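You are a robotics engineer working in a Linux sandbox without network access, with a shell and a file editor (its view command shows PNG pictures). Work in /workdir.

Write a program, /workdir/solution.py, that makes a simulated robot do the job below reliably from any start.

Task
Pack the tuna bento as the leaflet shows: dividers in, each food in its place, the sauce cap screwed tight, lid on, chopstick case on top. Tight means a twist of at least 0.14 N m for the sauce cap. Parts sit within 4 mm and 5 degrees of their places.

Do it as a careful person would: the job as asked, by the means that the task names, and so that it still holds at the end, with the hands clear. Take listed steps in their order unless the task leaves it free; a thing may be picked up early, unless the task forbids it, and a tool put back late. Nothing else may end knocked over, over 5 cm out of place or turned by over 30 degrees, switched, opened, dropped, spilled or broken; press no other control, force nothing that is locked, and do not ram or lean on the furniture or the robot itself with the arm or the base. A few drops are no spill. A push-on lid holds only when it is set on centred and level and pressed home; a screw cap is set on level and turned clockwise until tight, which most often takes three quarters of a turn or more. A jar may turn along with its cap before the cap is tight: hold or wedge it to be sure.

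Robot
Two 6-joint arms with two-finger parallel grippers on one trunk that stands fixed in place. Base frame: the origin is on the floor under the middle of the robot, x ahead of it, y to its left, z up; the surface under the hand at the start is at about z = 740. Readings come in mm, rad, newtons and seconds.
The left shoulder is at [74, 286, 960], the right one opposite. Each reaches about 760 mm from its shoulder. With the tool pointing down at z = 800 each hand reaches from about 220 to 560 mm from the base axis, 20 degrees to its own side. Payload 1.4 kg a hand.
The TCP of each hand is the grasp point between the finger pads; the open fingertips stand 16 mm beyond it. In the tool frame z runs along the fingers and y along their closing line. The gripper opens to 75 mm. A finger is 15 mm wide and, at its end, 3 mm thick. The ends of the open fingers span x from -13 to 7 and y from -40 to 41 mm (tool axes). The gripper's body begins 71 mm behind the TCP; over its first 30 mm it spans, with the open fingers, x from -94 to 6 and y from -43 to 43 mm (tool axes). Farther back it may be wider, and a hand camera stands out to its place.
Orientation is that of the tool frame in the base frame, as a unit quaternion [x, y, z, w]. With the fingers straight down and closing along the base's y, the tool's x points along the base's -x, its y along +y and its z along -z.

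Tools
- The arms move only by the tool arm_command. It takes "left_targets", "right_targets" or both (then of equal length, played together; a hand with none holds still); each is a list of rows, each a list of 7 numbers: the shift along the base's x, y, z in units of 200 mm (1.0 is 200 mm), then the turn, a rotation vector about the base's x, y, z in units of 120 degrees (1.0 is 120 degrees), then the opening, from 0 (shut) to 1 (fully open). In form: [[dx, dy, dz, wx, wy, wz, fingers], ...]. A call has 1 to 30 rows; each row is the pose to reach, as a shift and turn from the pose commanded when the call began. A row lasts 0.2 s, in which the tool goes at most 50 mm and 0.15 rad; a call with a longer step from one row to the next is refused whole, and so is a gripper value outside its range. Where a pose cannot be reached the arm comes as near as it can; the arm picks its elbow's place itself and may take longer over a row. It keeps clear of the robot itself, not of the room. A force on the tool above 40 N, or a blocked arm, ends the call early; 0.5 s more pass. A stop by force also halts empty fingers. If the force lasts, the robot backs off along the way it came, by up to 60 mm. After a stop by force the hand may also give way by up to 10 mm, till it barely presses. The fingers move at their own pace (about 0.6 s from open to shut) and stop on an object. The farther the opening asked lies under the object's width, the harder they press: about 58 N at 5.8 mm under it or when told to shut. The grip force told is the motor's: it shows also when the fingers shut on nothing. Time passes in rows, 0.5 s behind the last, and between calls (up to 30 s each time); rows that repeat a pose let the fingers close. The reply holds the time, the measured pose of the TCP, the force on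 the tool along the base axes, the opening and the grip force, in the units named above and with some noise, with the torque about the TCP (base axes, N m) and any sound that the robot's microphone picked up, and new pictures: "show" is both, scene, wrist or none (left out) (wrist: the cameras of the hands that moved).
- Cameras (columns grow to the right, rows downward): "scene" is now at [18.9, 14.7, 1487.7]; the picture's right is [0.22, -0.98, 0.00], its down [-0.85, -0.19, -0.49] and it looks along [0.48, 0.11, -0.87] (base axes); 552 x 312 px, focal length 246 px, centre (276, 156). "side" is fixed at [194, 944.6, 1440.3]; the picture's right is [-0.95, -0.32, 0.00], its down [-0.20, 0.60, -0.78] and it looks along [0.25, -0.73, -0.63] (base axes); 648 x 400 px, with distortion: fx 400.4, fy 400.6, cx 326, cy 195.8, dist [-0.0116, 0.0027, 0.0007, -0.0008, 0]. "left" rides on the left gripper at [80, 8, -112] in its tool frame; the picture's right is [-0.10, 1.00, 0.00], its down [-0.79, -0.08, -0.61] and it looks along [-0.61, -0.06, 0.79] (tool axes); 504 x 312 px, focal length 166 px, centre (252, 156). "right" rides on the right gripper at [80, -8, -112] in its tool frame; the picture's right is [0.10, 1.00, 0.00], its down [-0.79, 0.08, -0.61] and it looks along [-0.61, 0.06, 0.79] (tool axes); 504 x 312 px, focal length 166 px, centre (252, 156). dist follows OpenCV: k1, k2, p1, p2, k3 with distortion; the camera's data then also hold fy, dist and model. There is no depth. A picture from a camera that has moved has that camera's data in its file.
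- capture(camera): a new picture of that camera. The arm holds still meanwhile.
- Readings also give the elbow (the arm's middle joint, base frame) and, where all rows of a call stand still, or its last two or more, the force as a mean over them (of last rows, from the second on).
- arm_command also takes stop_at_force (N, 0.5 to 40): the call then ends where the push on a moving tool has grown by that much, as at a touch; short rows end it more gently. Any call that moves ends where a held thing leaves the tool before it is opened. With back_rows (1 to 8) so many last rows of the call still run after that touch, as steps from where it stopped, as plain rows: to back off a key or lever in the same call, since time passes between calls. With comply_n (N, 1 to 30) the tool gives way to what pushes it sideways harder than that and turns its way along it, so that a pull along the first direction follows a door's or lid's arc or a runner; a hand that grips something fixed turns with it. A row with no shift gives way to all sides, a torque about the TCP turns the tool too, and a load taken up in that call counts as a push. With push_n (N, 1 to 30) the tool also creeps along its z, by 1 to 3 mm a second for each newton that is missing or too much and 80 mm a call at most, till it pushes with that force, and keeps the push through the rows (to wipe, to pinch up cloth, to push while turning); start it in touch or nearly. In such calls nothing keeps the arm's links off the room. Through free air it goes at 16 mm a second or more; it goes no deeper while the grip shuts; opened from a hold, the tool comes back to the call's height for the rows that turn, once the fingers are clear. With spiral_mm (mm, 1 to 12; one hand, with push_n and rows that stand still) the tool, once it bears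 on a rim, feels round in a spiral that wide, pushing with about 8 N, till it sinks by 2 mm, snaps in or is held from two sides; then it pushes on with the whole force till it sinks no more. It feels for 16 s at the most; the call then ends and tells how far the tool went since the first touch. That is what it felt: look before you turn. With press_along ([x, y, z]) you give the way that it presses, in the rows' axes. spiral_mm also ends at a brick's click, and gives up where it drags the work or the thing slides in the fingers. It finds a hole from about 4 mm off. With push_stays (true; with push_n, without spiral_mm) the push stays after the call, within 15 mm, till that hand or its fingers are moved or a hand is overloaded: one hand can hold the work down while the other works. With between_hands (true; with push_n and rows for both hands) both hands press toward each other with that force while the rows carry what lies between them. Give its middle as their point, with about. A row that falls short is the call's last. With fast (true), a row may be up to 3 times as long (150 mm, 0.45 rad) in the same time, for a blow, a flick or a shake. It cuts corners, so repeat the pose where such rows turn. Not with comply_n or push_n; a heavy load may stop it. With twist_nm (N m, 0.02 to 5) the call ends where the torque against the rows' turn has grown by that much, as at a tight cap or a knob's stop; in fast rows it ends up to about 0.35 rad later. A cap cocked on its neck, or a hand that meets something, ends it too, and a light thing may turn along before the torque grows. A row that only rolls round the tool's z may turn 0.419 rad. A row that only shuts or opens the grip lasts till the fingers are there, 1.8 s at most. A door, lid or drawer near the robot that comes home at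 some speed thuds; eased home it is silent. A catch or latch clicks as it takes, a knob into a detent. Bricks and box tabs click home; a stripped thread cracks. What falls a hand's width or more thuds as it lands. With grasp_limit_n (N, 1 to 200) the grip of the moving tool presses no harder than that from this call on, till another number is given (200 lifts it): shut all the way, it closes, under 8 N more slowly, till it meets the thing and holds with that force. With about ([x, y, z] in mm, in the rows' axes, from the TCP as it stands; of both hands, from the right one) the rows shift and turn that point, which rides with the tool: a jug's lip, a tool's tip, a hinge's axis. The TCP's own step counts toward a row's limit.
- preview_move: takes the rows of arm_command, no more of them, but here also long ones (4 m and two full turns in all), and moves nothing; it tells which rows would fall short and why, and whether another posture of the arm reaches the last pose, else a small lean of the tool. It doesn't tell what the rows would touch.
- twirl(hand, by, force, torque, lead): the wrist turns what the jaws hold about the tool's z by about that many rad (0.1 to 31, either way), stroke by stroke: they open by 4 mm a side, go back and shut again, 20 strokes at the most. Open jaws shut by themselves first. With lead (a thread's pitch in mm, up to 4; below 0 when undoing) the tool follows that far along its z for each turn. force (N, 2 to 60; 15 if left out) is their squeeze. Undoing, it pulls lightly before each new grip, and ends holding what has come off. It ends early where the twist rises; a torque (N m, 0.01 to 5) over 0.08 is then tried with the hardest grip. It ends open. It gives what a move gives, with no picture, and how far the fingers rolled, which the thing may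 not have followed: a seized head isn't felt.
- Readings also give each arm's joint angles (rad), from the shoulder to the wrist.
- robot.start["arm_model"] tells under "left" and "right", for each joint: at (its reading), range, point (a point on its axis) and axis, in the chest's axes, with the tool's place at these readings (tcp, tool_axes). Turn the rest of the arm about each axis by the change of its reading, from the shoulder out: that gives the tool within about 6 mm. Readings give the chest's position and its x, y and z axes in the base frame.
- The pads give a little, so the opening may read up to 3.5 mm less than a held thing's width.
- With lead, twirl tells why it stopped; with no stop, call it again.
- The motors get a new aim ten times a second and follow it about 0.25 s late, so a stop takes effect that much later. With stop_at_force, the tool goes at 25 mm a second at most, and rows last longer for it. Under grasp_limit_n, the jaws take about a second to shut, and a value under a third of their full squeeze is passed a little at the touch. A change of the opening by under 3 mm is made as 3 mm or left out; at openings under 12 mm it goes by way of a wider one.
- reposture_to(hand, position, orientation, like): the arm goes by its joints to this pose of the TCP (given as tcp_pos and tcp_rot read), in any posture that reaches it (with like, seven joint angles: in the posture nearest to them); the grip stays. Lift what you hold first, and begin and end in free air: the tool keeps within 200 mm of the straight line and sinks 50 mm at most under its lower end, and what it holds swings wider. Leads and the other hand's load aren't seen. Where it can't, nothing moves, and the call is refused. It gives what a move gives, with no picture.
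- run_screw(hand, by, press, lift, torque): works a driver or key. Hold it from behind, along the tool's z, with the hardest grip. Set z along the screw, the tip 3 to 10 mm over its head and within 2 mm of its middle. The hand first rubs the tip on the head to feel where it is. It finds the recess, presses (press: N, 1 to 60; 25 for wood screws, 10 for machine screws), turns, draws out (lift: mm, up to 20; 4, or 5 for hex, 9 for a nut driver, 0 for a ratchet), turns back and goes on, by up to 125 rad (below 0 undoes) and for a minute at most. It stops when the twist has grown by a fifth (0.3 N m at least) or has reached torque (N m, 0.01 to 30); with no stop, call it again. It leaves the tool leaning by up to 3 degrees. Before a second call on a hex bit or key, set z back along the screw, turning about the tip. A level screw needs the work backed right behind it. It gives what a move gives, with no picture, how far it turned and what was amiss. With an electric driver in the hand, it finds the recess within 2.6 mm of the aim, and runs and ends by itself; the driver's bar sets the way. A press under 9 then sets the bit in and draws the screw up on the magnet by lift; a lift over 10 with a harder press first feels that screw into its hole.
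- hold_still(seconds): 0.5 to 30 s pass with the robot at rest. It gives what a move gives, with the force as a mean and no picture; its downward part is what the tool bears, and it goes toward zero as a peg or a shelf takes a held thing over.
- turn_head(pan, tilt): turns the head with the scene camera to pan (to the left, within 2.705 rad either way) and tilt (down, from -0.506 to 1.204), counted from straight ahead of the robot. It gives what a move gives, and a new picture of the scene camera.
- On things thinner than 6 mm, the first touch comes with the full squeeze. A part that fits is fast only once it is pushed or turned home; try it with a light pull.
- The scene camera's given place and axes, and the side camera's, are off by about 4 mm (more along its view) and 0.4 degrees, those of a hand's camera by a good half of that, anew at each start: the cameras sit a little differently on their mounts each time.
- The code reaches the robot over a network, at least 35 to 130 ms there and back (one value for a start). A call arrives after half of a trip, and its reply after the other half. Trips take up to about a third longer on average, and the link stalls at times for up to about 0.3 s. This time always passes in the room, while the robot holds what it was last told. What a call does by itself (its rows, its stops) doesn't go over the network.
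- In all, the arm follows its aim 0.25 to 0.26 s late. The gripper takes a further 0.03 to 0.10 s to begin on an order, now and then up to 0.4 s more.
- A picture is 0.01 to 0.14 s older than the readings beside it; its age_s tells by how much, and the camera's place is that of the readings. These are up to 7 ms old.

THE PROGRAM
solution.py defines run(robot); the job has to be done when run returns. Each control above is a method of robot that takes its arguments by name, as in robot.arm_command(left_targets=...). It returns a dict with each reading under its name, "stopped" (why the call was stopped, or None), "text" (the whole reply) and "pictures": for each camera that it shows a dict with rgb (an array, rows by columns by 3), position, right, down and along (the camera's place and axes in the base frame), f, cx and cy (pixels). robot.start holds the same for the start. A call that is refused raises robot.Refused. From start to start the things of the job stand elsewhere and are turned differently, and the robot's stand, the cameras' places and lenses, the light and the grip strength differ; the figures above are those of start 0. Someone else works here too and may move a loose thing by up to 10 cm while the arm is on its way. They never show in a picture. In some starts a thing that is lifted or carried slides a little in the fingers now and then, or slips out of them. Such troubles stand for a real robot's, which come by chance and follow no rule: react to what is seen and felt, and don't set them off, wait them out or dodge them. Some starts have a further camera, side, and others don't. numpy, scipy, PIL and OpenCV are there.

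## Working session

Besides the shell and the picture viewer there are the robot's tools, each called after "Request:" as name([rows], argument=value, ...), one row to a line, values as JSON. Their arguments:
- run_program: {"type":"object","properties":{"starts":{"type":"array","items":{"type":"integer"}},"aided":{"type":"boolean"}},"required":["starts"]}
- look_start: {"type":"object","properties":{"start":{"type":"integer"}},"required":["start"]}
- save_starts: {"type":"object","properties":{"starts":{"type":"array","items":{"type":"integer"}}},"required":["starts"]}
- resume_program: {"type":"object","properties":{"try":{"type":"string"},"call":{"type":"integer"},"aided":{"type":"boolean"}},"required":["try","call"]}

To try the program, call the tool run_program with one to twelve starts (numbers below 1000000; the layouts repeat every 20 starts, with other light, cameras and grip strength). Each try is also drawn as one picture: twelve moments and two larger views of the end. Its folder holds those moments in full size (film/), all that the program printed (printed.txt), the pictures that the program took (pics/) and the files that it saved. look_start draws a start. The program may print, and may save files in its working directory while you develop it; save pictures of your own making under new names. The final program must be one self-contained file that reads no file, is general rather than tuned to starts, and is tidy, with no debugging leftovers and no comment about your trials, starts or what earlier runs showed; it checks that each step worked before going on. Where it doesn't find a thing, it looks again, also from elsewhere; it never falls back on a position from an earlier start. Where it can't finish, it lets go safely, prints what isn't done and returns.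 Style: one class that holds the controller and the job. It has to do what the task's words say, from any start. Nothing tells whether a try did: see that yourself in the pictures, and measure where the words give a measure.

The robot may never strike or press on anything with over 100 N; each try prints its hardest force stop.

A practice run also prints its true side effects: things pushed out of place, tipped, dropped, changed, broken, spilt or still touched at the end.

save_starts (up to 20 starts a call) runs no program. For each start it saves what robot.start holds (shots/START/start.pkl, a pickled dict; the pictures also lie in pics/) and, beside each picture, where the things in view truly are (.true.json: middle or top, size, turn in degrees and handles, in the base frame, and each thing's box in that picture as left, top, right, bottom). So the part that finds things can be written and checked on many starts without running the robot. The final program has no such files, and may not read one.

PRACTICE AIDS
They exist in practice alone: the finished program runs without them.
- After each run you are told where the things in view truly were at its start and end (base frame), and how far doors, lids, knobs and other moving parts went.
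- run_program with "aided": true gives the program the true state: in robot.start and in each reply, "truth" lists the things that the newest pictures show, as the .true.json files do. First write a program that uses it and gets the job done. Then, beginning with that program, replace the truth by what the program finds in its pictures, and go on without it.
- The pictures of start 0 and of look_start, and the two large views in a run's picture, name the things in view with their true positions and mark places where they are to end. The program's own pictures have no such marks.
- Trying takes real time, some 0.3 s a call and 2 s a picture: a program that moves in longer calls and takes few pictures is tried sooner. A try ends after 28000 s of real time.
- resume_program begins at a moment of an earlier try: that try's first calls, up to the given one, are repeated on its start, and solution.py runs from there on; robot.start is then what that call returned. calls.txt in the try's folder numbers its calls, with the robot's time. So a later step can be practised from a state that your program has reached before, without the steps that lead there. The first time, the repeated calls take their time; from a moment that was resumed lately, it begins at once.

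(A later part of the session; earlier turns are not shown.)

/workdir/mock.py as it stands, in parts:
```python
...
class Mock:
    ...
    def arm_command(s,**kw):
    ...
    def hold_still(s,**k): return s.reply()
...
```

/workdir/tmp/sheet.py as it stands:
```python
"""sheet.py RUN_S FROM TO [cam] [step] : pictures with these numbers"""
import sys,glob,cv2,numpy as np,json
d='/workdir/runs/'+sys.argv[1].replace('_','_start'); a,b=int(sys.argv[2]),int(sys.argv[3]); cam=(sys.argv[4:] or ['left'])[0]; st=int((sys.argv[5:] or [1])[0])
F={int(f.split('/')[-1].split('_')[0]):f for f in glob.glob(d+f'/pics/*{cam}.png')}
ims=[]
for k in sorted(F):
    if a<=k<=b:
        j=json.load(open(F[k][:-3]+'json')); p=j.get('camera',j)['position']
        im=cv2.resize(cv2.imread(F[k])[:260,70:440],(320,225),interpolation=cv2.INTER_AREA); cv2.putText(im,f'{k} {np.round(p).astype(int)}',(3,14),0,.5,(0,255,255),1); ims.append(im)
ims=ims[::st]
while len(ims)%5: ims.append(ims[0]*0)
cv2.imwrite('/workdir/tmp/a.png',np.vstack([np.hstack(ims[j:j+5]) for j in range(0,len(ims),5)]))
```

```bash
cd /workdir; sed -n 400,643p src/40_job.py
```

```text
            goals = lambda grip: (pose[None], np.inf if grip.held[2, 1] < 0 else 0)
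            way = self.plan('right', divider, goals, bound=3 + 3 * divider.tries)
            if way is None:
                divider.tries += 1
                poses, costs = self.sidings(divider, [])
                poses, costs = np.r_[poses, poses @ turn(2, np.pi)] @ shift(z=-14.5), np.r_[costs, costs]
                tools = poses @ shift(62, 0, np.array([[14], [70]])) @ FLIP
                costs = 3 * costs + self.awkwardness('right', tools).sum(0).clip(0, 20)
                lying = turn(2, np.arctan2(*pose[:2, 2])) @ shift(*-pose[:3, 3]) @ pose
                return self.shove(divider, poses @ shift(z=abs(pose[2, :3]) @ divider.shape.half - 2.5) @ lying, costs)
            self.pick(divider, way)
        return self.hand_over(divider)

    def hand_over(self, divider):
        """The right hand holds the divider out about upright; the left takes it from above by its other half."""
        anchors, figures = handles(divider.kind, np.eye(4))
        pose = min(grip_poses(anchors, figures, np.zeros((len(anchors), 5)))[0],
                   key=lambda pose: (pose @ CAMERA_MOUNT['left'])[0, 3] * inv(divider.pose)[0, 3])
        x, y, yaw, roll = grid(np.arange(270, 451, 30), np.arange(-90, 151, 30), np.arange(36) * np.pi / 18,
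                               [-0.35, 0, 0.35])
        spots = shift(x, y, BOARD_Z + 150) @ turn(2, yaw) @ turn(0, roll)
        costs = abs(roll) + 2 * self.in_box(carry(spots, corner_points(divider.shape, 60))).any(1)
        for back in (0, 100):
            costs += self.awkwardness('left', backed(spots @ pose, back))
            costs += self.awkwardness('right', spots @ inv(divider.pose) @ shift(z=-0.6 * back))
        if np.isinf(costs.min()):
            self.unload('right')
            raise RuntimeError(f'the {divider.kind} cannot be handed over')
        spot = spots[np.argmin(costs)]
        self.reach('right', spot @ inv(divider.pose))
        self.reach('left', backed(spot @ pose, 100), 25)
        self.loosen(divider, 2, 2, 0.02, 0.02)
        grip = SimpleNamespace(pose=pose, held=pose, width=5, opening=25)
        try:
            self.take(divider, SimpleNamespace(hand='left', grip=grip))
        except RuntimeError:
            self.withdraw('left', 90)
            raise
        self.fingers('right', 55)
        self.slide('right', self.tool('right') @ shift(z=-60))
        self.withdraw('left', 40)
        self.arms['left'].lifted = self.tool('left')
        self.loosen(divider, 3, 2, 0.04, 0.01)
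        self.look_at_load('left')

    def place_box(self):
        """One step towards having the box where the left hand reaches all of it; True once it is there."""
        self.unload('left')
        self.clear_doubts([self.box, self.lid, self.case])
        poses = self.flat_poses(self.box, np.arange(-150, 360, 15))
        poses = np.r_[[self.where(self.box)], poses[norm(poses[:, :2, 3] - [60, 300], axis=1) < 490]]
        points, movable = self.footprint(self.box, poses), [self.lid, self.case]
        room = distances(points, self.solids([self.box] + movable, floor=False)).min(1)
        in_way = np.array([distances(points, [(self.where(thing), thing.shape.half, 0)]).min(1) < 10
                           for thing in movable])
        costs = self.box_costs(poses) + (self.beyond_board(points).max(1) + 5).clip(0) / 12
        costs[0], in_way[:, 0] = costs[0] - 1.2 + 20 * (tilt_of(poses[0]) > 2.2 * DEG), False
        costs[1:] += (np.where(room > 22, (35 - room).clip(0) / 15, np.inf) + [1.0, 0.6] @ in_way)[1:]
        options = []
        for k in np.argsort(costs)[:25]:
            if all(costs[k] < option[0] for option in options):
                extra, taken = self.clearing(poses[k], [thing for thing, hit in zip(movable, in_way[:, k]) if hit])
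                options.append((costs[k] + 0.4 * extra, k, taken))
        _, best, taken = min(options, key=lambda option: option[0])
        if len(taken) > 1:
            thing, _ = taken.pop(1)
            self.shove(thing, *self.sidings(thing, taken))
        elif best:
            good = (costs < costs[best] + 0.5) & ~in_way.any(0) & (np.arange(len(poses)) > 0)
            self.shove(self.box, poses[good], 3 * (costs[good] - costs[best]))
        self.box_cost = self.box_costs(poses[best][None])[0]
        return not best

    def drag_box(self):
        """Slides the box with its contents back into easier reach, if there is a free way."""
        box, start = self.box, self.where(self.box)
        x, y, yaw = grid(np.arange(-120, 121, 15), np.arange(-120, 121, 15), np.arange(-4, 5) * 0.2)
        on_way = lambda share, k: shift(share * x[k], share * y[k]) @ start @ turn(2, share * yaw[k])
        poses, solids = on_way(1, slice(None)), self.solids([box], floor=False)
        costs = self.box_costs(poses) + (self.beyond_board(self.footprint(box, poses)).max(1) + 5).clip(0) / 12
        costs += 0.004 * np.hypot(x, y) + 0.5 * abs(yaw)
        now = self.box_costs(start[None])[0]
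        some = np.flatnonzero(costs < now - 0.5)
        needed = min(distances(self.footprint(box, start), solids).min() - 1, 12)
        for share in (1, 0.75, 0.5, 0.25):
            some = some[distances(self.footprint(box, on_way(share, some)), solids).min(1) > needed]
        way = self.plan('left', box, lambda grip: (poses[some], 3 * costs[some]), True) if len(some) else None
        if way is not None:
            self.take(box, way)
            self.slide('left', self.over('left', way.goal, None, 1), 30)
            self.leave('left', way.goal)
        self.box_cost = self.box_costs(self.where(box)[None])[0]

    def face_fan(self):
        """Turns the box's frame so that its front is the wall with the gold fan."""
        x, z = grid(np.r_[-12:13:4, -60:-39:4, 40:61:4], np.arange(-2, 11, 3))
        towards = np.sign((inv(self.box.pose) @ [60, 300, 0, 1])[1])
        points = carry(self.box.pose, np.c_[x, np.full(len(x), 88.5 * towards), z])
        tools, shows = self.outlooks('left', points, (810, 930), 30000)
        eyes = (tools @ CAMERA_MOUNT['left'])[:, :3, 3]
        rays = eyes - points.mean(0)
        worth = shows.all(1) * towards * (rays @ self.box.pose[:3, 1]) / norm(rays, axis=1)**2
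        for k in np.argsort(-worth)[:min(60, (worth > 0).sum())]:
            clear = self.clearance(tools[k], self.bulk('left', 75)) > 20
            if clear and not hidden(eyes[k], points, self.blocks(without=[self.box])).any():
                self.reach('left', tools[k], 75)
                view = self.look('left', [self.box])
                pixels = project(view, carry(inv(self.camera(view)), points))
                if look_up(view, pixels)[1].mean() > 0.9:
                    gold = cv2.remap(view.colour, *pixels.T[:, None].astype(np.float32), cv2.INTER_LINEAR)[0, :, 1]
                    fan = np.median(gold[abs(x) < 20]) - np.median(gold[abs(x) > 20]) > 25
                    self.front = turn(2, np.pi * (fan == (towards > 0)))
                    return True
        return False

    # ------------------------------------------------------------ the job

    def clear_doubts(self, needed):
        """Finds the needed things, and then whatever else the hands might run into unawares."""
        for thing in needed:
            self.locate(thing)
        for thing in self.things:
            if not thing.ignored:
                with suppress(RuntimeError):
                    self.locate(thing)

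    def fetch(self, thing):
        """Takes the thing with the left hand, fit for its place; or else brings it nearer and returns None.
        One that has failed to go in twice is put down and taken anew."""
        for hand in SIDE:
            if self.held(hand) is not thing or thing.misses > 1:
                self.unload(hand)
        self.clear_doubts([self.box, thing])
        strayed = self.box.shape.lined and self.box_costs(self.where(self.box)[None])[0] > self.box_cost + 1.5
        if strayed and (thing.shape.small or thing.holder != 'left'):
            self.unload('left')
            return self.drag_box()
        if thing in self.dividers and (thing.holder == 'right' or fallen(thing.kind, self.where(thing))):
            return self.raise_fallen(thing)
        bound = (2.5 if thing is self.lid else 5) + 3 * max(thing.tries - thing.shape.small, 0)
        way = self.plan('left', thing, self.seats(thing), not thing.shape.small, bound)
        thing.tries += way is None
        if way is not None and not thing.ambiguous:
            self.pick(thing, way)
            thing.tries = 0
            return inv(self.where(self.box)) @ (self.plan('left', thing, self.seats(thing)) or way).goal
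        if thing.shape.small:
            self.stage(thing)
        elif thing.holder == 'left' or thing not in self.dividers:
            self.shove(thing, *self.sidings(thing, []))
        else:
            thing.doubtful = thing.tumbled = thing.tries > 2
        return None

    def fill(self):
        """One step for the first of the things packed so far that isn't in its place; True once they all are."""
        self.clear_doubts([self.box] + self.packed)
        thing = next((thing for thing in self.packed if not self.sits(thing)), None)
        if thing in self.dividers and self.box.kind == 'divided box':
            self.square_up(thing)
            return False
        loose = thing and thing.holder == 'box' and not thing.ambiguous and (thing.shape.small or thing is self.case)
        if loose and (self.misfit(thing) < [7, 4, 10]).all():
            self.unload('left')
            self.inspect([thing])
        goal = self.fetch(thing) if thing and not self.sits(thing) else None
        if goal is not None:
            fit = {'long divider': self.slot_in, 'short divider': self.slot_in,
                   'lid': self.press_on, 'case': self.lay_on}
            fit.get(thing.kind, self.lay_in)(thing, goal)
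        return all(map(self.sits, self.packed))

    def attempt(self, name, step):
        """Repeats a step until it reports success, backing off after each setback."""
        for _ in range(30):
            try:
                if step():
                    return
            except self.setback as setback:
                print(f'{name}: {setback}')
                self.back_off()
        raise RuntimeError(f'{name} did not succeed')

    def back_off(self):
        """Lifts the hands off the work.  A large thing may have swung in the fingers, so it is lifted further."""
        for hand in SIDE:
            thing = self.held(hand)
            large = thing is not None and not thing.shape.small
            if self.tool(hand)[2, 3] < BOARD_Z + 85 + 30 * large:
                with suppress(RuntimeError):
                    self.withdraw(hand, HOVER + 35 * large)
                if large:
                    self.cov[np.ix_(thing.rows, thing.rows)] += 16 * self.arms[hand].sliding

    def pack(self, kind):
        """Puts all things of a kind in their places, the nearest first."""
        for x, y, yaw in PLACES[kind]:
            free = [thing for thing in self.things if thing.kind == kind and thing.place is None]
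            thing = max(free, key=lambda thing: -1e3 if thing.pose is None
                        else self.where(thing)[1, 3] - self.where(thing)[0, 3])
            z = LID_Z if thing is self.lid else self.box_level() - BOARD_Z - 27.5 + thing.shape.half[2]
            thing.place = self.front @ shift(x, y, z) @ turn(2, yaw * DEG)
            self.packed.append(thing)
            self.attempt(f'placing the {kind}', self.fill)

    def check_over(self):
        self.inspect([thing for thing in self.packed if thing.shape.small and self.sits(thing)])
        return self.fill()

    def steps(self):
        """The leaflet's steps, each with what it achieves."""
        def packing(*kinds):
            return lambda: [self.pack(kind) for kind in kinds]

        return [('finding the things', lambda: self.attempt('looking over the table', self.survey)),
                ('setting the box ready', lambda: self.attempt('moving the box', self.place_box)),
                ('fitting the dividers', packing('long divider', 'short divider')),
                ('finding the front of the box', lambda: self.attempt('looking for the fan', self.face_fan)),
                ('filling the back row', packing('tuna', 'omelette', 'rice ball')),
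                ('filling the front row', packing('ginger cup', 'bean cup', 'roll', 'pot')),
                ('screwing the cap tight', lambda: self.attempt('sealing the pot', self.seal_pot)),
                ('checking the filling', lambda: self.attempt('checking the filling', self.check_over)),
                ('pressing the lid on', packing('lid')),
                ('laying the chopstick case on top', packing('case'))]

    def clear_hands(self):
        """Puts down whatever is held and takes both hands away from the work."""
        for hand in SIDE:
            with suppress(*self.setback):
                self.attempt('letting go', lambda: self.unload(hand) or self.held(hand) is None)
            with suppress(*self.setback):
                self.back_off()
                self.travel(hand, PARKED[hand], 75)

    def work(self):
        steps = self.steps()
        try:
            while steps:
                steps[0][1]()
                steps.pop(0)
            print('The bento is packed.')
        except Exception as trouble:
            print(f'Giving up: {trouble}. Not done: ' + '; '.join(name for name, _ in steps) + '.')
        self.clear_hands()
```

View /workdir/tmp/b.png

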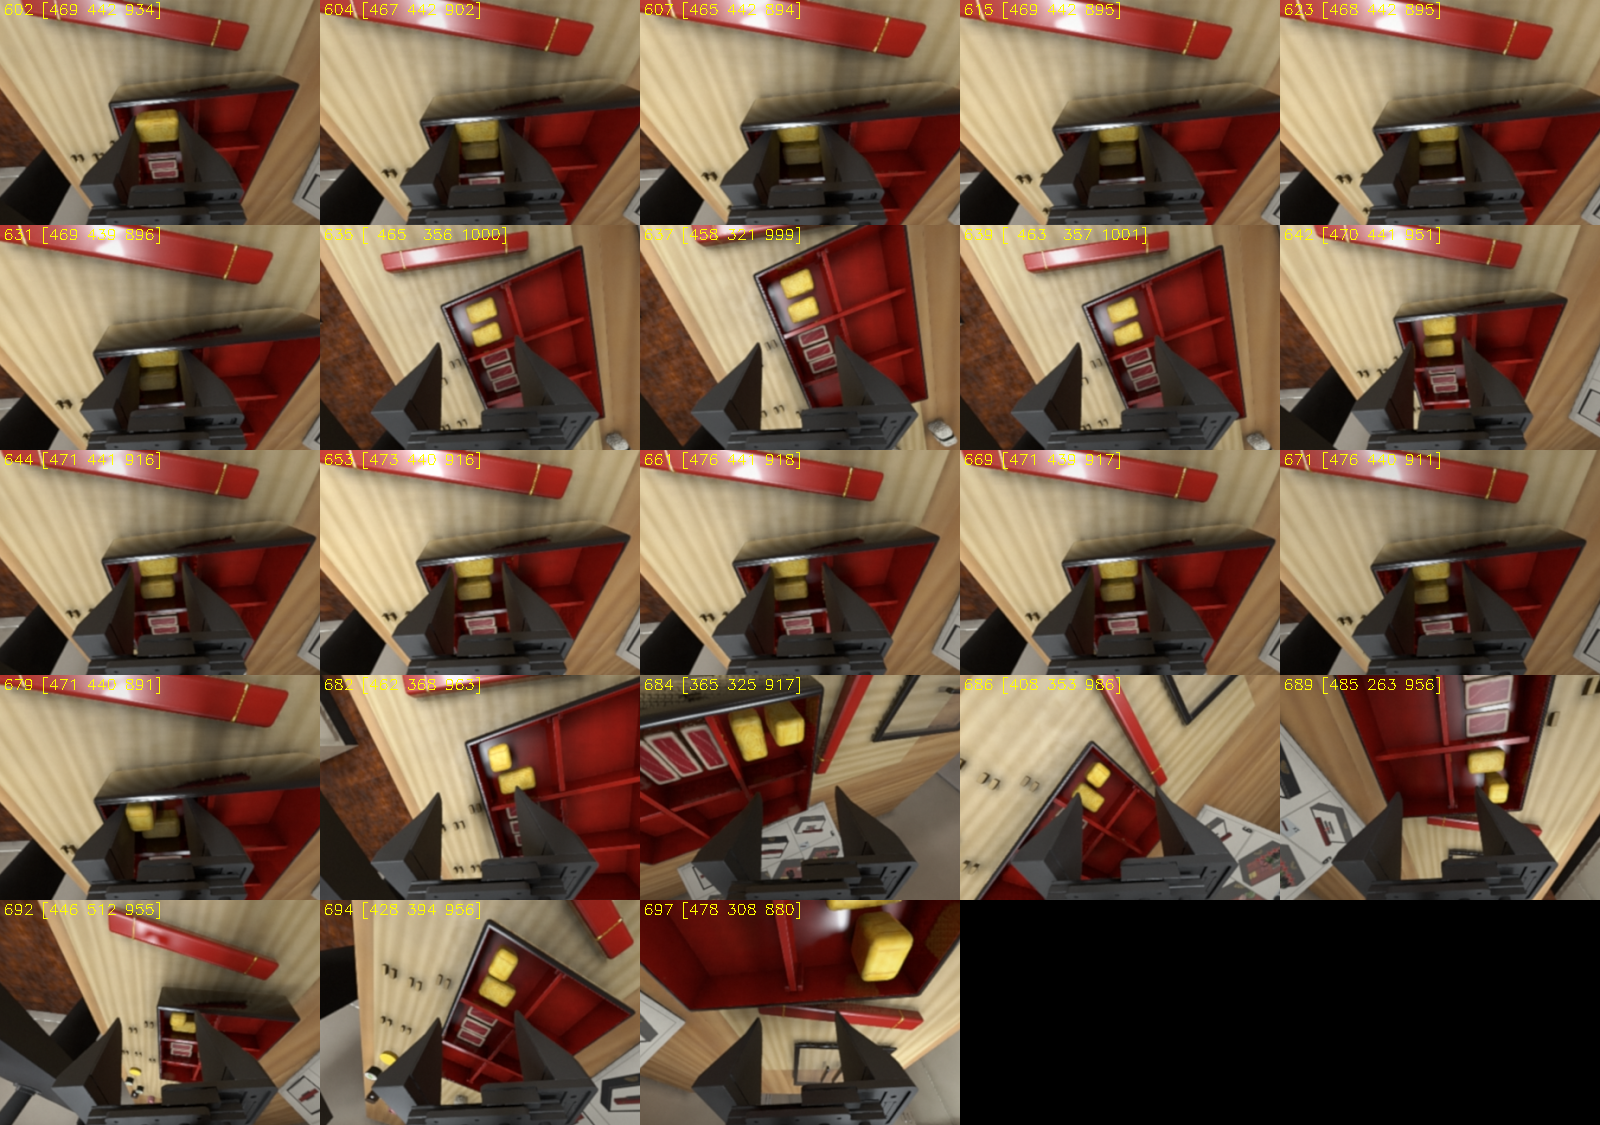

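View /workdir/tmp/a.png

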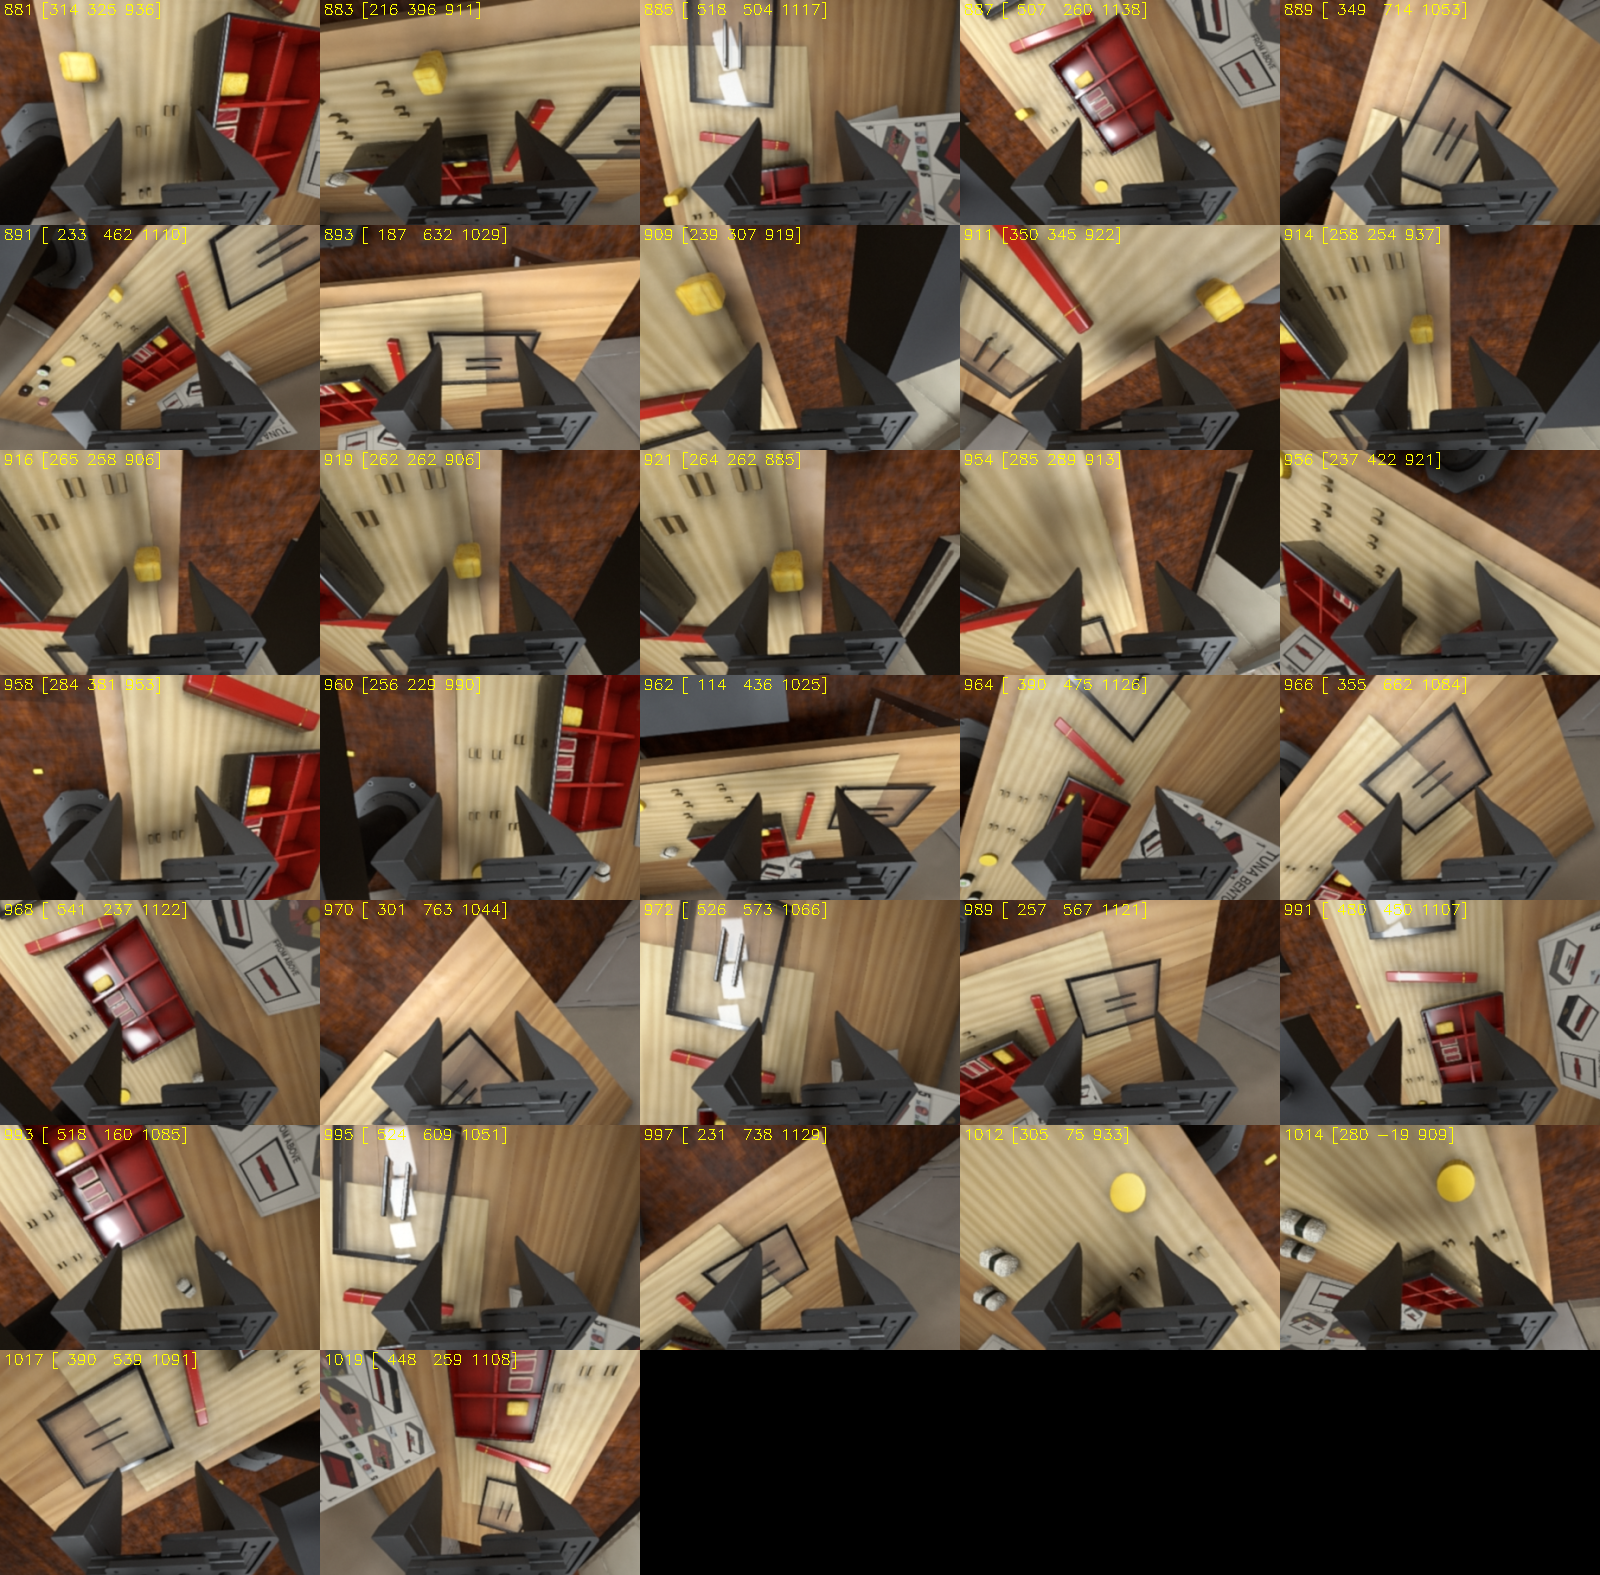

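```bash
cd /workdir; awk '$2>380 && $2<800' runs/066_start707/calls.txt | awk '{printf "%s:%s ", $1,substr($4,1,1)}' | fold -w 220; echo; python tmp/sheet.py 066_707 360 530; cat src/20_class.py | sed -n 179,200p; grep -n "def slide" -A32 src/30_plan.py; cat sb.sh lg.sh
```

```text
192:a 193:a 194:c 195:a 196:a 197:c 198:a 199:c 200:a 201:a 202:a 203:a 204:a 205:c 206:a 207:c 208:a 209:c 210:a 211:c 212:a 213:c 214:a 215:c 216:a 217:a 218:a 219:c 220:a 221:a 222:c 223:a 224:c 225:a 226:c 227:a 228:
a 229:a 230:c 231:a 232:c 233:a 234:a 235:a 236:a 237:a 238:c 239:a 240:c 241:a 242:a 243:a 244:a 245:a 246:c 247:a 248:a 249:a 250:c 251:a 252:a 253:c 254:a 255:c 256:a 257:c 258:a 259:a 260:a 261:a 262:c 263:a 264:c 26
5:a 266:a 267:a 268:a 269:a 270:a 271:a 272:c 273:a 274:a 275:a 276:c 277:a 278:c 279:a 280:a 281:a 282:a 283:c 284:a 285:a 286:a 287:a 288:c 289:a 290:a 291:a 292:a 293:c 294:a 295:c 296:a 297:a 298:c 299:a 300:c 301:a 
302:a 303:a 304:a 305:c 306:a 307:c 308:a 309:a 310:a 311:a 312:a 313:c 314:a 315:a 316:a 317:c 318:a 319:c 320:a 321:a 322:a 323:a 324:c 325:a 326:c 327:a 328:a 329:a 330:a 331:c 332:a 333:a 334:a 335:c 336:a 337:a 338:
a 339:a 340:c 341:a 342:c 343:a 344:c 345:a 346:a 347:c 348:a 349:a 350:a 351:a 352:c 353:a 354:a 355:a 356:a 357:a 358:c 359:a 360:a 361:a 362:c 363:a 364:c 365:a 366:c 367:a 368:a 369:a 370:a 371:c 372:a 373:a 374:a 37
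5:a 376:c 377:a 378:r 379:a 380:a 381:r 382:a 383:c 384:a 385:r 386:a 387:a 388:c 389:a 390:r 391:a 392:a 393:r 394:a 395:c 396:a 397:r 398:a 399:a 400:c 401:a 402:r 403:a 404:a 405:r 406:a 407:r 408:a 409:c 410:a 411:r 
412:a 413:a 414:c 415:a 416:c 417:a 418:c 419:r 420:a 421:r 422:a 423:r 424:a 425:r 426:a 427:r 428:a 429:a 430:r 431:a 432:c 433:a 434:c 435:a 436:a 437:a 438:c 439:a 440:c 441:a 442:a 443:a 444:r 445:a 446:a 447:c 448:
a 449:c 450:a 451:c 452:a 453:a 454:c 455:a 456:a 457:a 458:c 459:a 460:c 461:a 462:c 463:r 464:a 465:a 466:a 467:c 468:a 469:c 470:a 471:c 472:a 473:a 474:a 475:c 476:a 477:a 478:a 479:a 480:a 481:a 482:c 483:a 484:a 48
5:a 486:c 487:a 488:c 489:a 490:c 491:a 492:a 493:a 494:a 495:c 496:a 497:c 498:a 499:a 500:c 501:a 502:c 503:a 504:c 505:a 506:a 507:a 508:c 509:a 510:c 511:a 512:a 

74:    def slide(self, hand, tool, speed=60, rest=2, **options):
75-        """Moves the tool straight to this pose, at about so many mm a second."""
76-        arm = self.arms[hand]
77-        if arm.command is None:
78-            self.regain_command(hand)
79-        path = self.joints_for(hand, straight(true_tool(hand, arm.goal, arm.slack, arm.errors), tool, speed / 5))
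80-        if joint_margin(path[-1]) < -0.01:
81-            return None
82-        return self.follow(hand, np.clip(path, JOINT_LOW, JOINT_HIGH), rest=rest, **options)
83-
84-    def park(self, hand):
85-        if abs(self.arms[hand].q - PARKED[hand]).max() > 0.1:
86-            self.travel(hand, PARKED[hand], 75)
87-
88-    def use(self, hand):
89-        """Gets the other arm out of this one's way, unless it is handing a divider over."""
90-        for other in SIDE:
91-            if other != hand and not (other == 'right' and self.held(other) in self.dividers):
92-                self.park(other)
93-
94-    # ------------------------------------------------------------ choosing views
95-
96-    def outlooks(self, hand, points, heights, count=9000):
97-        """Random poses in reach near these points, and which points each one's camera sees beside the fingers."""
98-        draw = lambda low, high: self.rng.uniform(low, high, count)
99-        x, y, _ = points[self.rng.integers(len(points), size=count)].T
100-        reach = heights[1] - BOARD_Z
101-        tools = (shift(x + draw(-reach - 60, reach / 2), y + draw(-reach - 60, reach + 60), draw(*heights))
102-                 @ turn(2, draw(-np.pi, np.pi)) @ turn(0, draw(-0.4, 0.4)) @ turn(1, draw(-0.7, 0.5)) @ FLIP)
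103-        tools = tools[self.awkwardness(hand, tools) < 1]
104-        return tools, in_sight(hand, tools, points)
105-
106-    def calibrate(self, hand, count=7):
#!/bin/bash
# sb.sh RUN [starts] : phases, setbacks, misplacements
for d in runs/$1_start*; do n=${d##*start}; if [ -n "$2" ] && [[ ! " $2 " =~ " $n " ]]; then continue; fi
echo "--- $n: $(grep '] t=.*=====' $d/log.txt | sed 's/ t=[0-9]* ===== /:/; s/\[//; s/\]//' | tr '\n' ' ')"
grep -v '^  \|^Trace\|^$\|^During\|state saved\|=====' $d/log.txt | awk '/^\[/{n=$1} /^[a-z][a-z ]*: /&&!/^head/{print n,$0} / OFF |REFUSED|heard|stopped.:|out of reach|table views/{print}' | sed 's/ t=[0-9.]*//; s/  */ /g; s/placing the //' | cut -c1-150; done
#!/bin/bash
# lg.sh RUN_START PHASE [lines] : log from that phase on
r=runs/${1/_/_start}; echo "--- $1"; sed -n "/===== $2/,\$p" $r/log.txt | grep -v '^  \|^Trace\|^$\|^During\|state saved' | sed 's/ t=[0-9.]*//; s/  */ /g' | cut -c1-230 | head -${3:-60}
```

```bash
cd /workdir; python tmp/sheet.py 066_707 385 490; grep -n "def awkwardness" -A22 src/30_plan.py; cat src/05_arm.py | sed -n 1,108p
```

```text
32:    def awkwardness(self, hand, tools):
33-        """How near these poses are to the ends of the arm's reach; infinite beyond them."""
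34-        q = self.rough_joints(hand, tools)
35-        margin = joint_margin(q)
36-        return np.where(margin > 0.07, (0.3 - margin).clip(0) * 4 + stretch(q), np.inf)
37-
38-    def route(self, hand, goal, balls, margin):
39-        """Joint angles to pass on the way to these, so that the hand keeps clear; None if there are none."""
40-        arm = self.arms[hand]
41-        ends = np.array([arm.goal, goal])
42-        tools = true_tool(hand, ends, 0, arm.errors)
43-        room = np.minimum(self.clearance(tools, balls), margin)
44-        inward = unit([60, 300 * SIDE[hand]] - tools[:, :2, 3])
45-        ways = [ends]
46-        for rise, pull in sorted(zip(*grid([0, 20, 45, 75, 110, 160, 220], [0, 40, 100, 170])), key=sum):
47-            raised = shift(*(pull * inward).T, tools[:, 2, 3].max() + rise - tools[:, 2, 3]) @ tools
48-            above = np.clip(self.joints_for(hand, raised), JOINT_LOW + 0.05, JOINT_HIGH - 0.05)
49-            ways.append(np.r_[ends[:1], above, ends[1:]])
50-        for way in ways:
51-            path = np.vstack([np.linspace(a, b, int((abs(b - a) * JOINT_LEVER).sum() / 15) + 2)
52-                              for a, b in zip(way, way[1:])])
53-            gone = np.r_[0, np.cumsum(norm(np.diff(path, axis=0) * JOINT_LEVER, axis=1))]
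54-            needed = np.minimum(np.minimum(room[0] + 0.15 * gone, room[1] + 0.15 * (gone[-1] - gone)), margin) - 2
# ---------------------------------------------------------------- the arm

SIDE = {'left': 1, 'right': -1}
JOINT_LOW = np.array([-2.0, -1.3, 0.45, -1.47, -1.4, -1.99])
JOINT_HIGH = np.array([2.0, 1.9, 2.9, 1.49, 1.4, 1.99])
JOINT_SINK = np.array([0, 5, 3.5, 0, 0, 0]) / 1e3
FLIP = np.diag([-1.0, 1, -1, 1])
CAMERA_MOUNT = {'left': twist([79.5, 8.0, -111.5, -0.4964, -0.5476, 1.6019]),
                'right': twist([79.5, -7.7, -112.0, -0.5334, -0.4840, 1.4158])}


def links(hand, q):
    """Poses of shoulder, elbow, pitch joint, wrist and tool."""
    q = np.moveaxis(np.asarray(q), -1, 0)
    shoulder = shift(60, 300 * SIDE[hand], 960) @ turn(2, q[0]) @ shift(20)
    elbow = shoulder @ turn(1, q[1]) @ shift(z=264)
    pitch = elbow @ turn(1, q[2] - np.pi / 2) @ shift(245, 0, 60)
    wrist = pitch @ turn(1, q[3] - np.pi / 2) @ shift(z=-74)
    tool = wrist @ turn(0, q[4]) @ turn(2, q[5]) @ FLIP @ shift(44, 0, 166.3)
    return shoulder, elbow, pitch, wrist, tool


def forward(hand, q):
    return links(hand, q)[-1]


def inverse(hand, tool):
    """Joint angles for a tool pose; one that is too far gives an elbow angle below its range."""
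    wrist = shift(-60, -300 * SIDE[hand], -960) @ tool @ shift(-44, 0, -166.3) @ FLIP
    pan = np.arctan2(wrist[..., 1, 3], wrist[..., 0, 3])
    m = turn(2, -pan) @ wrist
    pitch = np.arctan2(m[..., 0, 2], m[..., 2, 2])
    out, up = m[..., 0, 3] - 20 + 74 * np.sin(pitch), m[..., 2, 3] + 74 * np.cos(pitch)
    span, upper, fore = np.hypot(out, up), 264.0, np.hypot(245, 60)
    lift = np.arctan2(out, up) - np.arccos(np.clip((upper**2 + span**2 - fore**2) / (2 * upper * span), -1, 1))
    bend = np.arccos(np.clip((span**2 - upper**2 - fore**2) / (2 * upper * fore), -1, 1)) + np.arctan2(60, 245)
    return np.stack([pan, lift, bend, pitch + np.pi - lift - bend, -np.arcsin(np.clip(m[..., 1, 2], -1, 1)),
                     np.arctan2(m[..., 1, 0], m[..., 1, 1])], -1)


def joint_margin(q):
    return np.minimum(q - JOINT_LOW, JOINT_HIGH - q).min(-1)


def stretch(q):
    """The cost of a nearly straight elbow, which lets the arm shake."""
    return np.interp(q[..., 2], [0.52, 0.6, 0.68, 0.9], [8, 2.2, 0.6, 0])


def gravity_load(hand, q):
    """Torque of the arm's own weight on each joint, N m."""
    shoulder, elbow, pitch, _, tool = links(hand, q)
    base = inv(shoulder)
    elbow, pitch, gripper = base @ elbow, base @ pitch, base @ tool @ shift(-34, 0, -116)
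    at_pitch = 0.0108 * (gripper - pitch)[..., 0, 3]
    at_elbow = at_pitch + 0.02 * (pitch - elbow)[..., 0, 3]
    none = 0 * at_pitch
    return np.stack([none, at_elbow + 0.032 * elbow[..., 0, 3], at_elbow, at_pitch,
                     -0.0108 * gripper[..., 1, 3], none], -1)


def friction_lag(hand, q):
    """How far each joint comes to rest behind its command."""
    return (np.array([6.5, 6, 7.5, 12.5, 13.5, 12.7])
            + np.array([0, 2, 1.3, 0, 0, 0]) * abs(gravity_load(hand, q))) / 1e3


# An arm's errors, six numbers each: joint offset, sag per N m, play, wander, camera mount, arm base.
ERROR_MEAN = DEG * np.array([[0] * 6, [0, 0.03, 0, 0.4, 0.05, 0], [0.16, 0.07, 0.04, 0.04, 0.09, 0.08],
                             [0] * 6, [0] * 6, [0] * 6]).ravel()
ERROR_SPREAD = np.r_[DEG * np.array([1.2, 1.8, 1.8, 2.8, 2.2, 2.5, 0, 0.08, 0.15, 0.3, 0.4, 0]),
                     DEG * np.array([0.05] * 6 + [0.1, 0.12, 0.14, 0.2, 0.2, 0.2]),
                     [1.6, 1.3, 2.0], [0.25 * DEG] * 3, [2.5, 2.5, 2.0], [0.35 * DEG] * 3]
WANDER = slice(18, 24)


def true_tool(hand, q, slack, errors):
    """The tool's pose at these readings; slack tells at which end of its play each joint stands."""
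    offset, sag, play, wander, _, base = np.moveaxis(errors.reshape(errors.shape[:-1] + (6, 6)), -2, 0)
    load = gravity_load(hand, q)
    droop = sag * load + np.array([0, 0, 0, 0.08, 0.08, 0]) * DEG * np.tanh(load / 0.08)
    foot = shift(60, 300 * SIDE[hand], 900)
    return foot @ twist(base) @ inv(foot) @ forward(hand, q + offset + droop - play * slack + wander)


def true_mount(hand, errors):
    return CAMERA_MOUNT[hand] @ twist(errors[..., 24:30])


def finger_points(opening, step, hull=True):
    """Points on the edges of both fingers, in the tool's frame.  They look hollowed, but touch like their hull."""
    height = np.r_[np.arange(0, 48, step), 48, 60, 73, 87]
    front = np.interp(height, *([0, 87], [-8, -78]) if hull else
                      ([0, 8, 16, 29, 43, 87], [-8, -11, -14, -22, -35, -78]))
    thick = np.interp(height, *([0, 87], [3, 20]) if hull else ([0, 12, 43, 87], [3, 3.7, 10, 21]))
    rear, half = np.interp(height, [0, 8, 16], [4, 6, 7]), opening / 2 + 0 * height
    lines = [(front, half), (front, half + (thick if hull else 3)), ((front + rear) / 2, half + thick),
             (rear, half + thick), (rear, half)]
    one = np.vstack([np.c_[x, y, 16 - height] for x, y in lines])
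    return np.stack([one, one * [1, -1, 1]])


BODY_POINTS = np.vstack([np.c_[tuple(grid(np.linspace(-94, 6, 6), np.linspace(-46, 46, 5), [-71, -101]))],
                         np.c_[tuple(grid([-84, -44, -4], [-40, 0, 40], [-140, -180, -220]))],
                         np.c_[tuple(grid([30, 55, 75], [-22, 0, 22], [-104, -150]))],
                         [(x, y, z) for x, z in ((92, -105), (104, -120), (104, -150)) for y in (-22, 0, 22)]])
```

View /workdir/tmp/a.png

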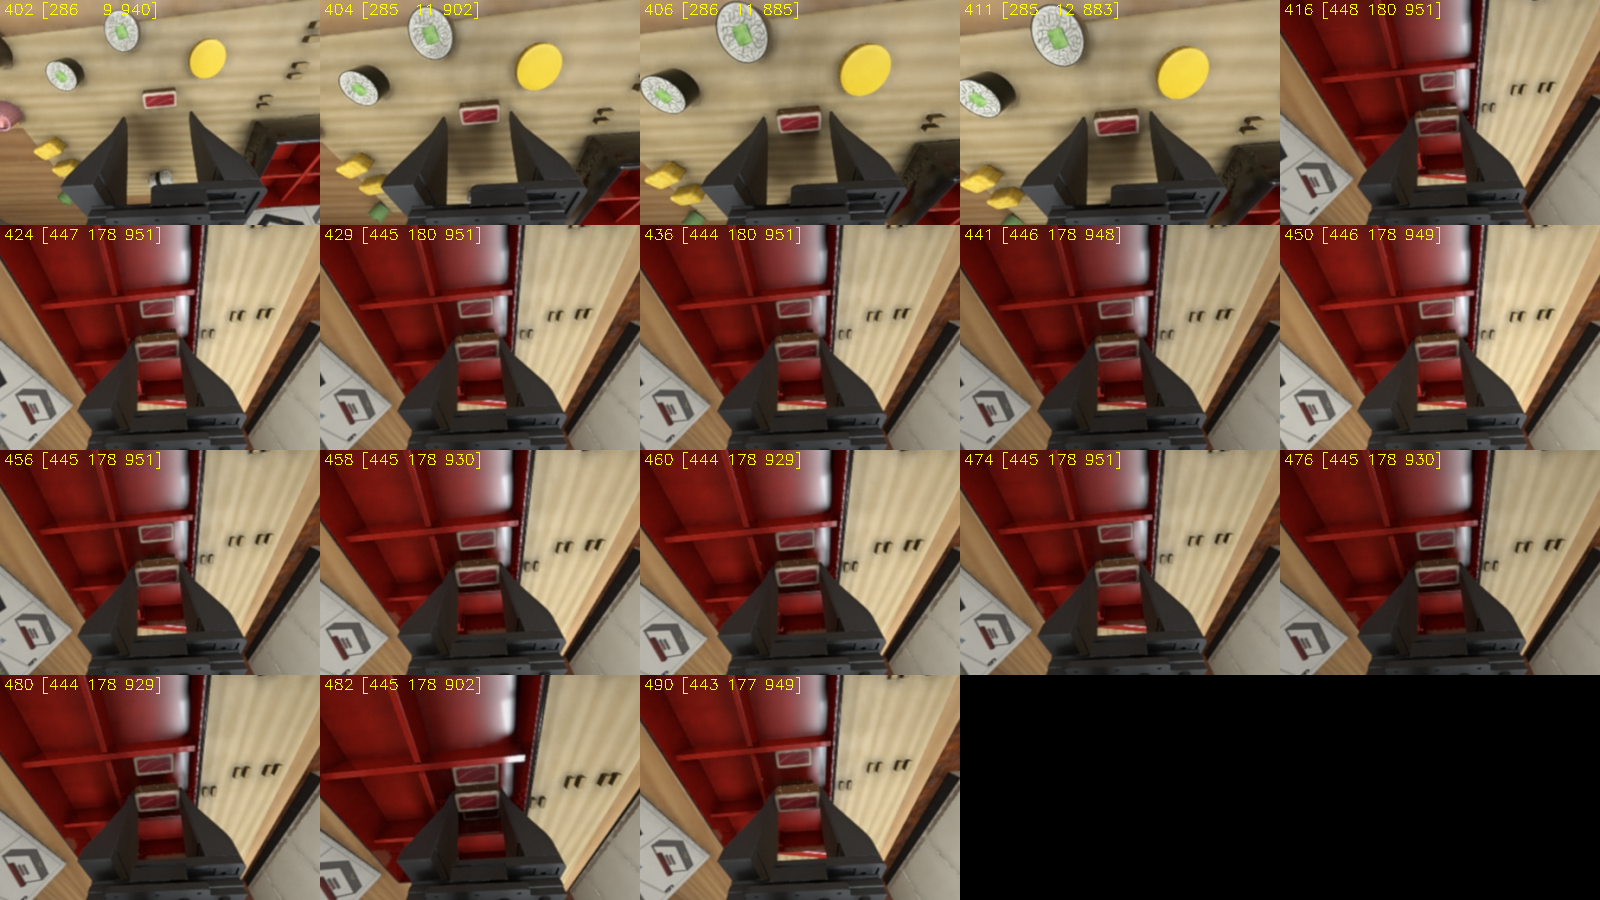

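```bash
cd /workdir; cat > solution.py <<'EOF'
def run(robot):
    print(robot.start.get('stopped'))
    print(robot.start['text'][:2500])
    for k in range(3):
        r = robot.hold_still(seconds=1)
        print(r['left_ft_force'], r['left_torque'], r['left_width'], r['left_grip_force'])
    for dz in (-0.03, 0.03, -0.03, 0.03):
        r = robot.arm_command(left_targets=[[0, 0, dz * k / 3, 0, 0, 0, r['left_width'] / 75 - 0.008] for k in (1, 2, 3, 3)])
        print(r['stopped'], r['left_ft_force'], r['left_tcp_pos'], r['left_width'], r['left_grip_force'])
EOF
```

```text
(no output)
```

Request:
resume_program(try="066_start707", call=377)

```text
start 707: the program ran to its end; ended at 639 s after 7 calls; force stops 0; side effects: bento tuna2 is still touched; picture: runs/067_start707/film.png
truly, at the start (base frame, mm): bento box middle [541.0, 205.0, 777.0], turned 71.0 degrees; long divider middle [386.0, 221.0, 767.0], turned -89.0 degrees; bento lid middle [442.0, 655.0, 761.0], turned -97.0 degrees; short divider middle [348.0, 221.0, 767.0], turned -89.0 degrees; short divider middle [310.0, 220.0, 767.0], turned -89.0 degrees; rice ball middle [538.0, -6.0, 764.0], turned 19.0 degrees; omelette slice middle [490.0, -179.0, 761.0], turned -167.0 degrees; cucumber roll middle [328.0, -101.0, 762.0], turned 112.0 degrees; rice ball middle [644.0, 12.0, 755.0], turned -162.0 degrees; omelette slice middle [440.0, -184.0, 761.0], turned 24.0 degrees; cucumber roll middle [294.0, -26.0, 762.0], turned 102.0 degrees; seared tuna slice middle [401.0, -62.0, 758.0], turned -88.0 degrees; seared tuna slice middle [469.0, -58.0, 758.0], turned -69.0 degrees; seared tuna slice middle [478.0, -122.0, 758.0], turned -89.0 degrees; bean cup middle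 [596.0, -231.0, 758.0], turned -122.0 degrees; ginger cup middle [373.0, -214.0, 763.0], turned 157.0 degrees
truly, at the end (base frame, mm): bento box middle [500.0, 268.0, 777.0], turned 91.0 degrees; long divider middle [501.0, 267.0, 777.0], turned -89.0 degrees; bento lid middle [442.0, 655.0, 761.0], turned -97.0 degrees; short divider middle [500.0, 308.0, 777.0], turned 1.0 degrees; short divider middle [502.0, 227.0, 777.0], turned 1.0 degrees; rice ball middle [538.0, -6.0, 764.0], turned 19.0 degrees; omelette slice middle [490.0, -179.0, 761.0], turned -167.0 degrees; cucumber roll middle [328.0, -101.0, 762.0], turned 112.0 degrees; rice ball middle [644.0, 12.0, 755.0], turned -162.0 degrees; omelette slice middle [441.0, -184.0, 761.0], turned 24.0 degrees; cucumber roll middle [294.0, -26.0, 762.0], turned 102.0 degrees; seared tuna slice middle [458.0, 245.0, 768.0], turned -89.0 degrees; seared tuna slice middle [456.0, 291.0, 768.0], turned 91.0 degrees; seared tuna slice middle [461.0, 267.0, 811.0], turned -89.0 degrees; bean cup middle [596.0, -231.0, 758.0], turned -122.0 degrees; ginger cup middle [373.0, -214.0, 763.0], turned 157.0 degrees
stopped in row 4 (left hand): the held thing left the tool; the commanded pose is now the measured one
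t: 628.6
left_tcp_pos: [456.0, 261.9, 821.2]
left_tcp_rot: [-0.693, 0.72, 0.012, 0.006]
left_ft_force: [0.6, -0.8, 2.3]
left_torque: [-0.01, 0.09, -0.1]
left_width: 42.9
left_grip_force: 2.0
left_joint angles: [-0.003, 0.62, 0.0, 1.653, 0.876, 1.597, 1.529]
left_elbow: [233.0, 301.0, 1174.8]
right_tcp_pos: [276.4, -337.1, 1212.4]
right_tcp_rot: [0.069, 0.908, -0.035, 0.412]
right_ft_force: [1.0, 0.9, 2.3]
right_torque: [0.01, -0.08, -0.01]
right_width: 74.5
right_grip_force: 0.0
right_joint angles: [-0.175, -0.405, 0.0, 1.29, 1.405, 1.56, -0.017]
right_elbow: [-23.0, -284.9, 1203.1]
left joints allow a turn about the tool's z of: [3.665, -0.524]
chest position: [-0.0, -0.0, 959.9]
chest axes: [[1.0, 0.0, 0.0], [0.0, 1.0, 0.0], [0.0, 0.0, 1.0]]
head pan, tilt: [0.099, 1.049]
stopped in row 4 (left hand): the held thing left the tool; the commanded pose is now the measured one
[0.5, -0.6, 0.1] [0.01, -0.01, 0.02] 42.9 2.5
[0.2, 0.3, 0.5] [-0.02, 0.01, -0.04] 42.9 2.1
[-0.2, -0.3, 0.1] [0.02, -0.01, -0.05] 42.9 1.8
None [-0.6, -0.6, 1.2] [458.0, 262.2, 821.2] 42.9 2.3
None [-0.3, -0.7, -0.8] [457.8, 261.2, 821.5] 42.9 2.2
None [-1.9, 0.0, 1.2] [458.0, 261.4, 821.2] 42.9 2.0
None [-0.9, 0.0, 0.0] [457.8, 261.6, 821.4] 42.9 2.2
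```

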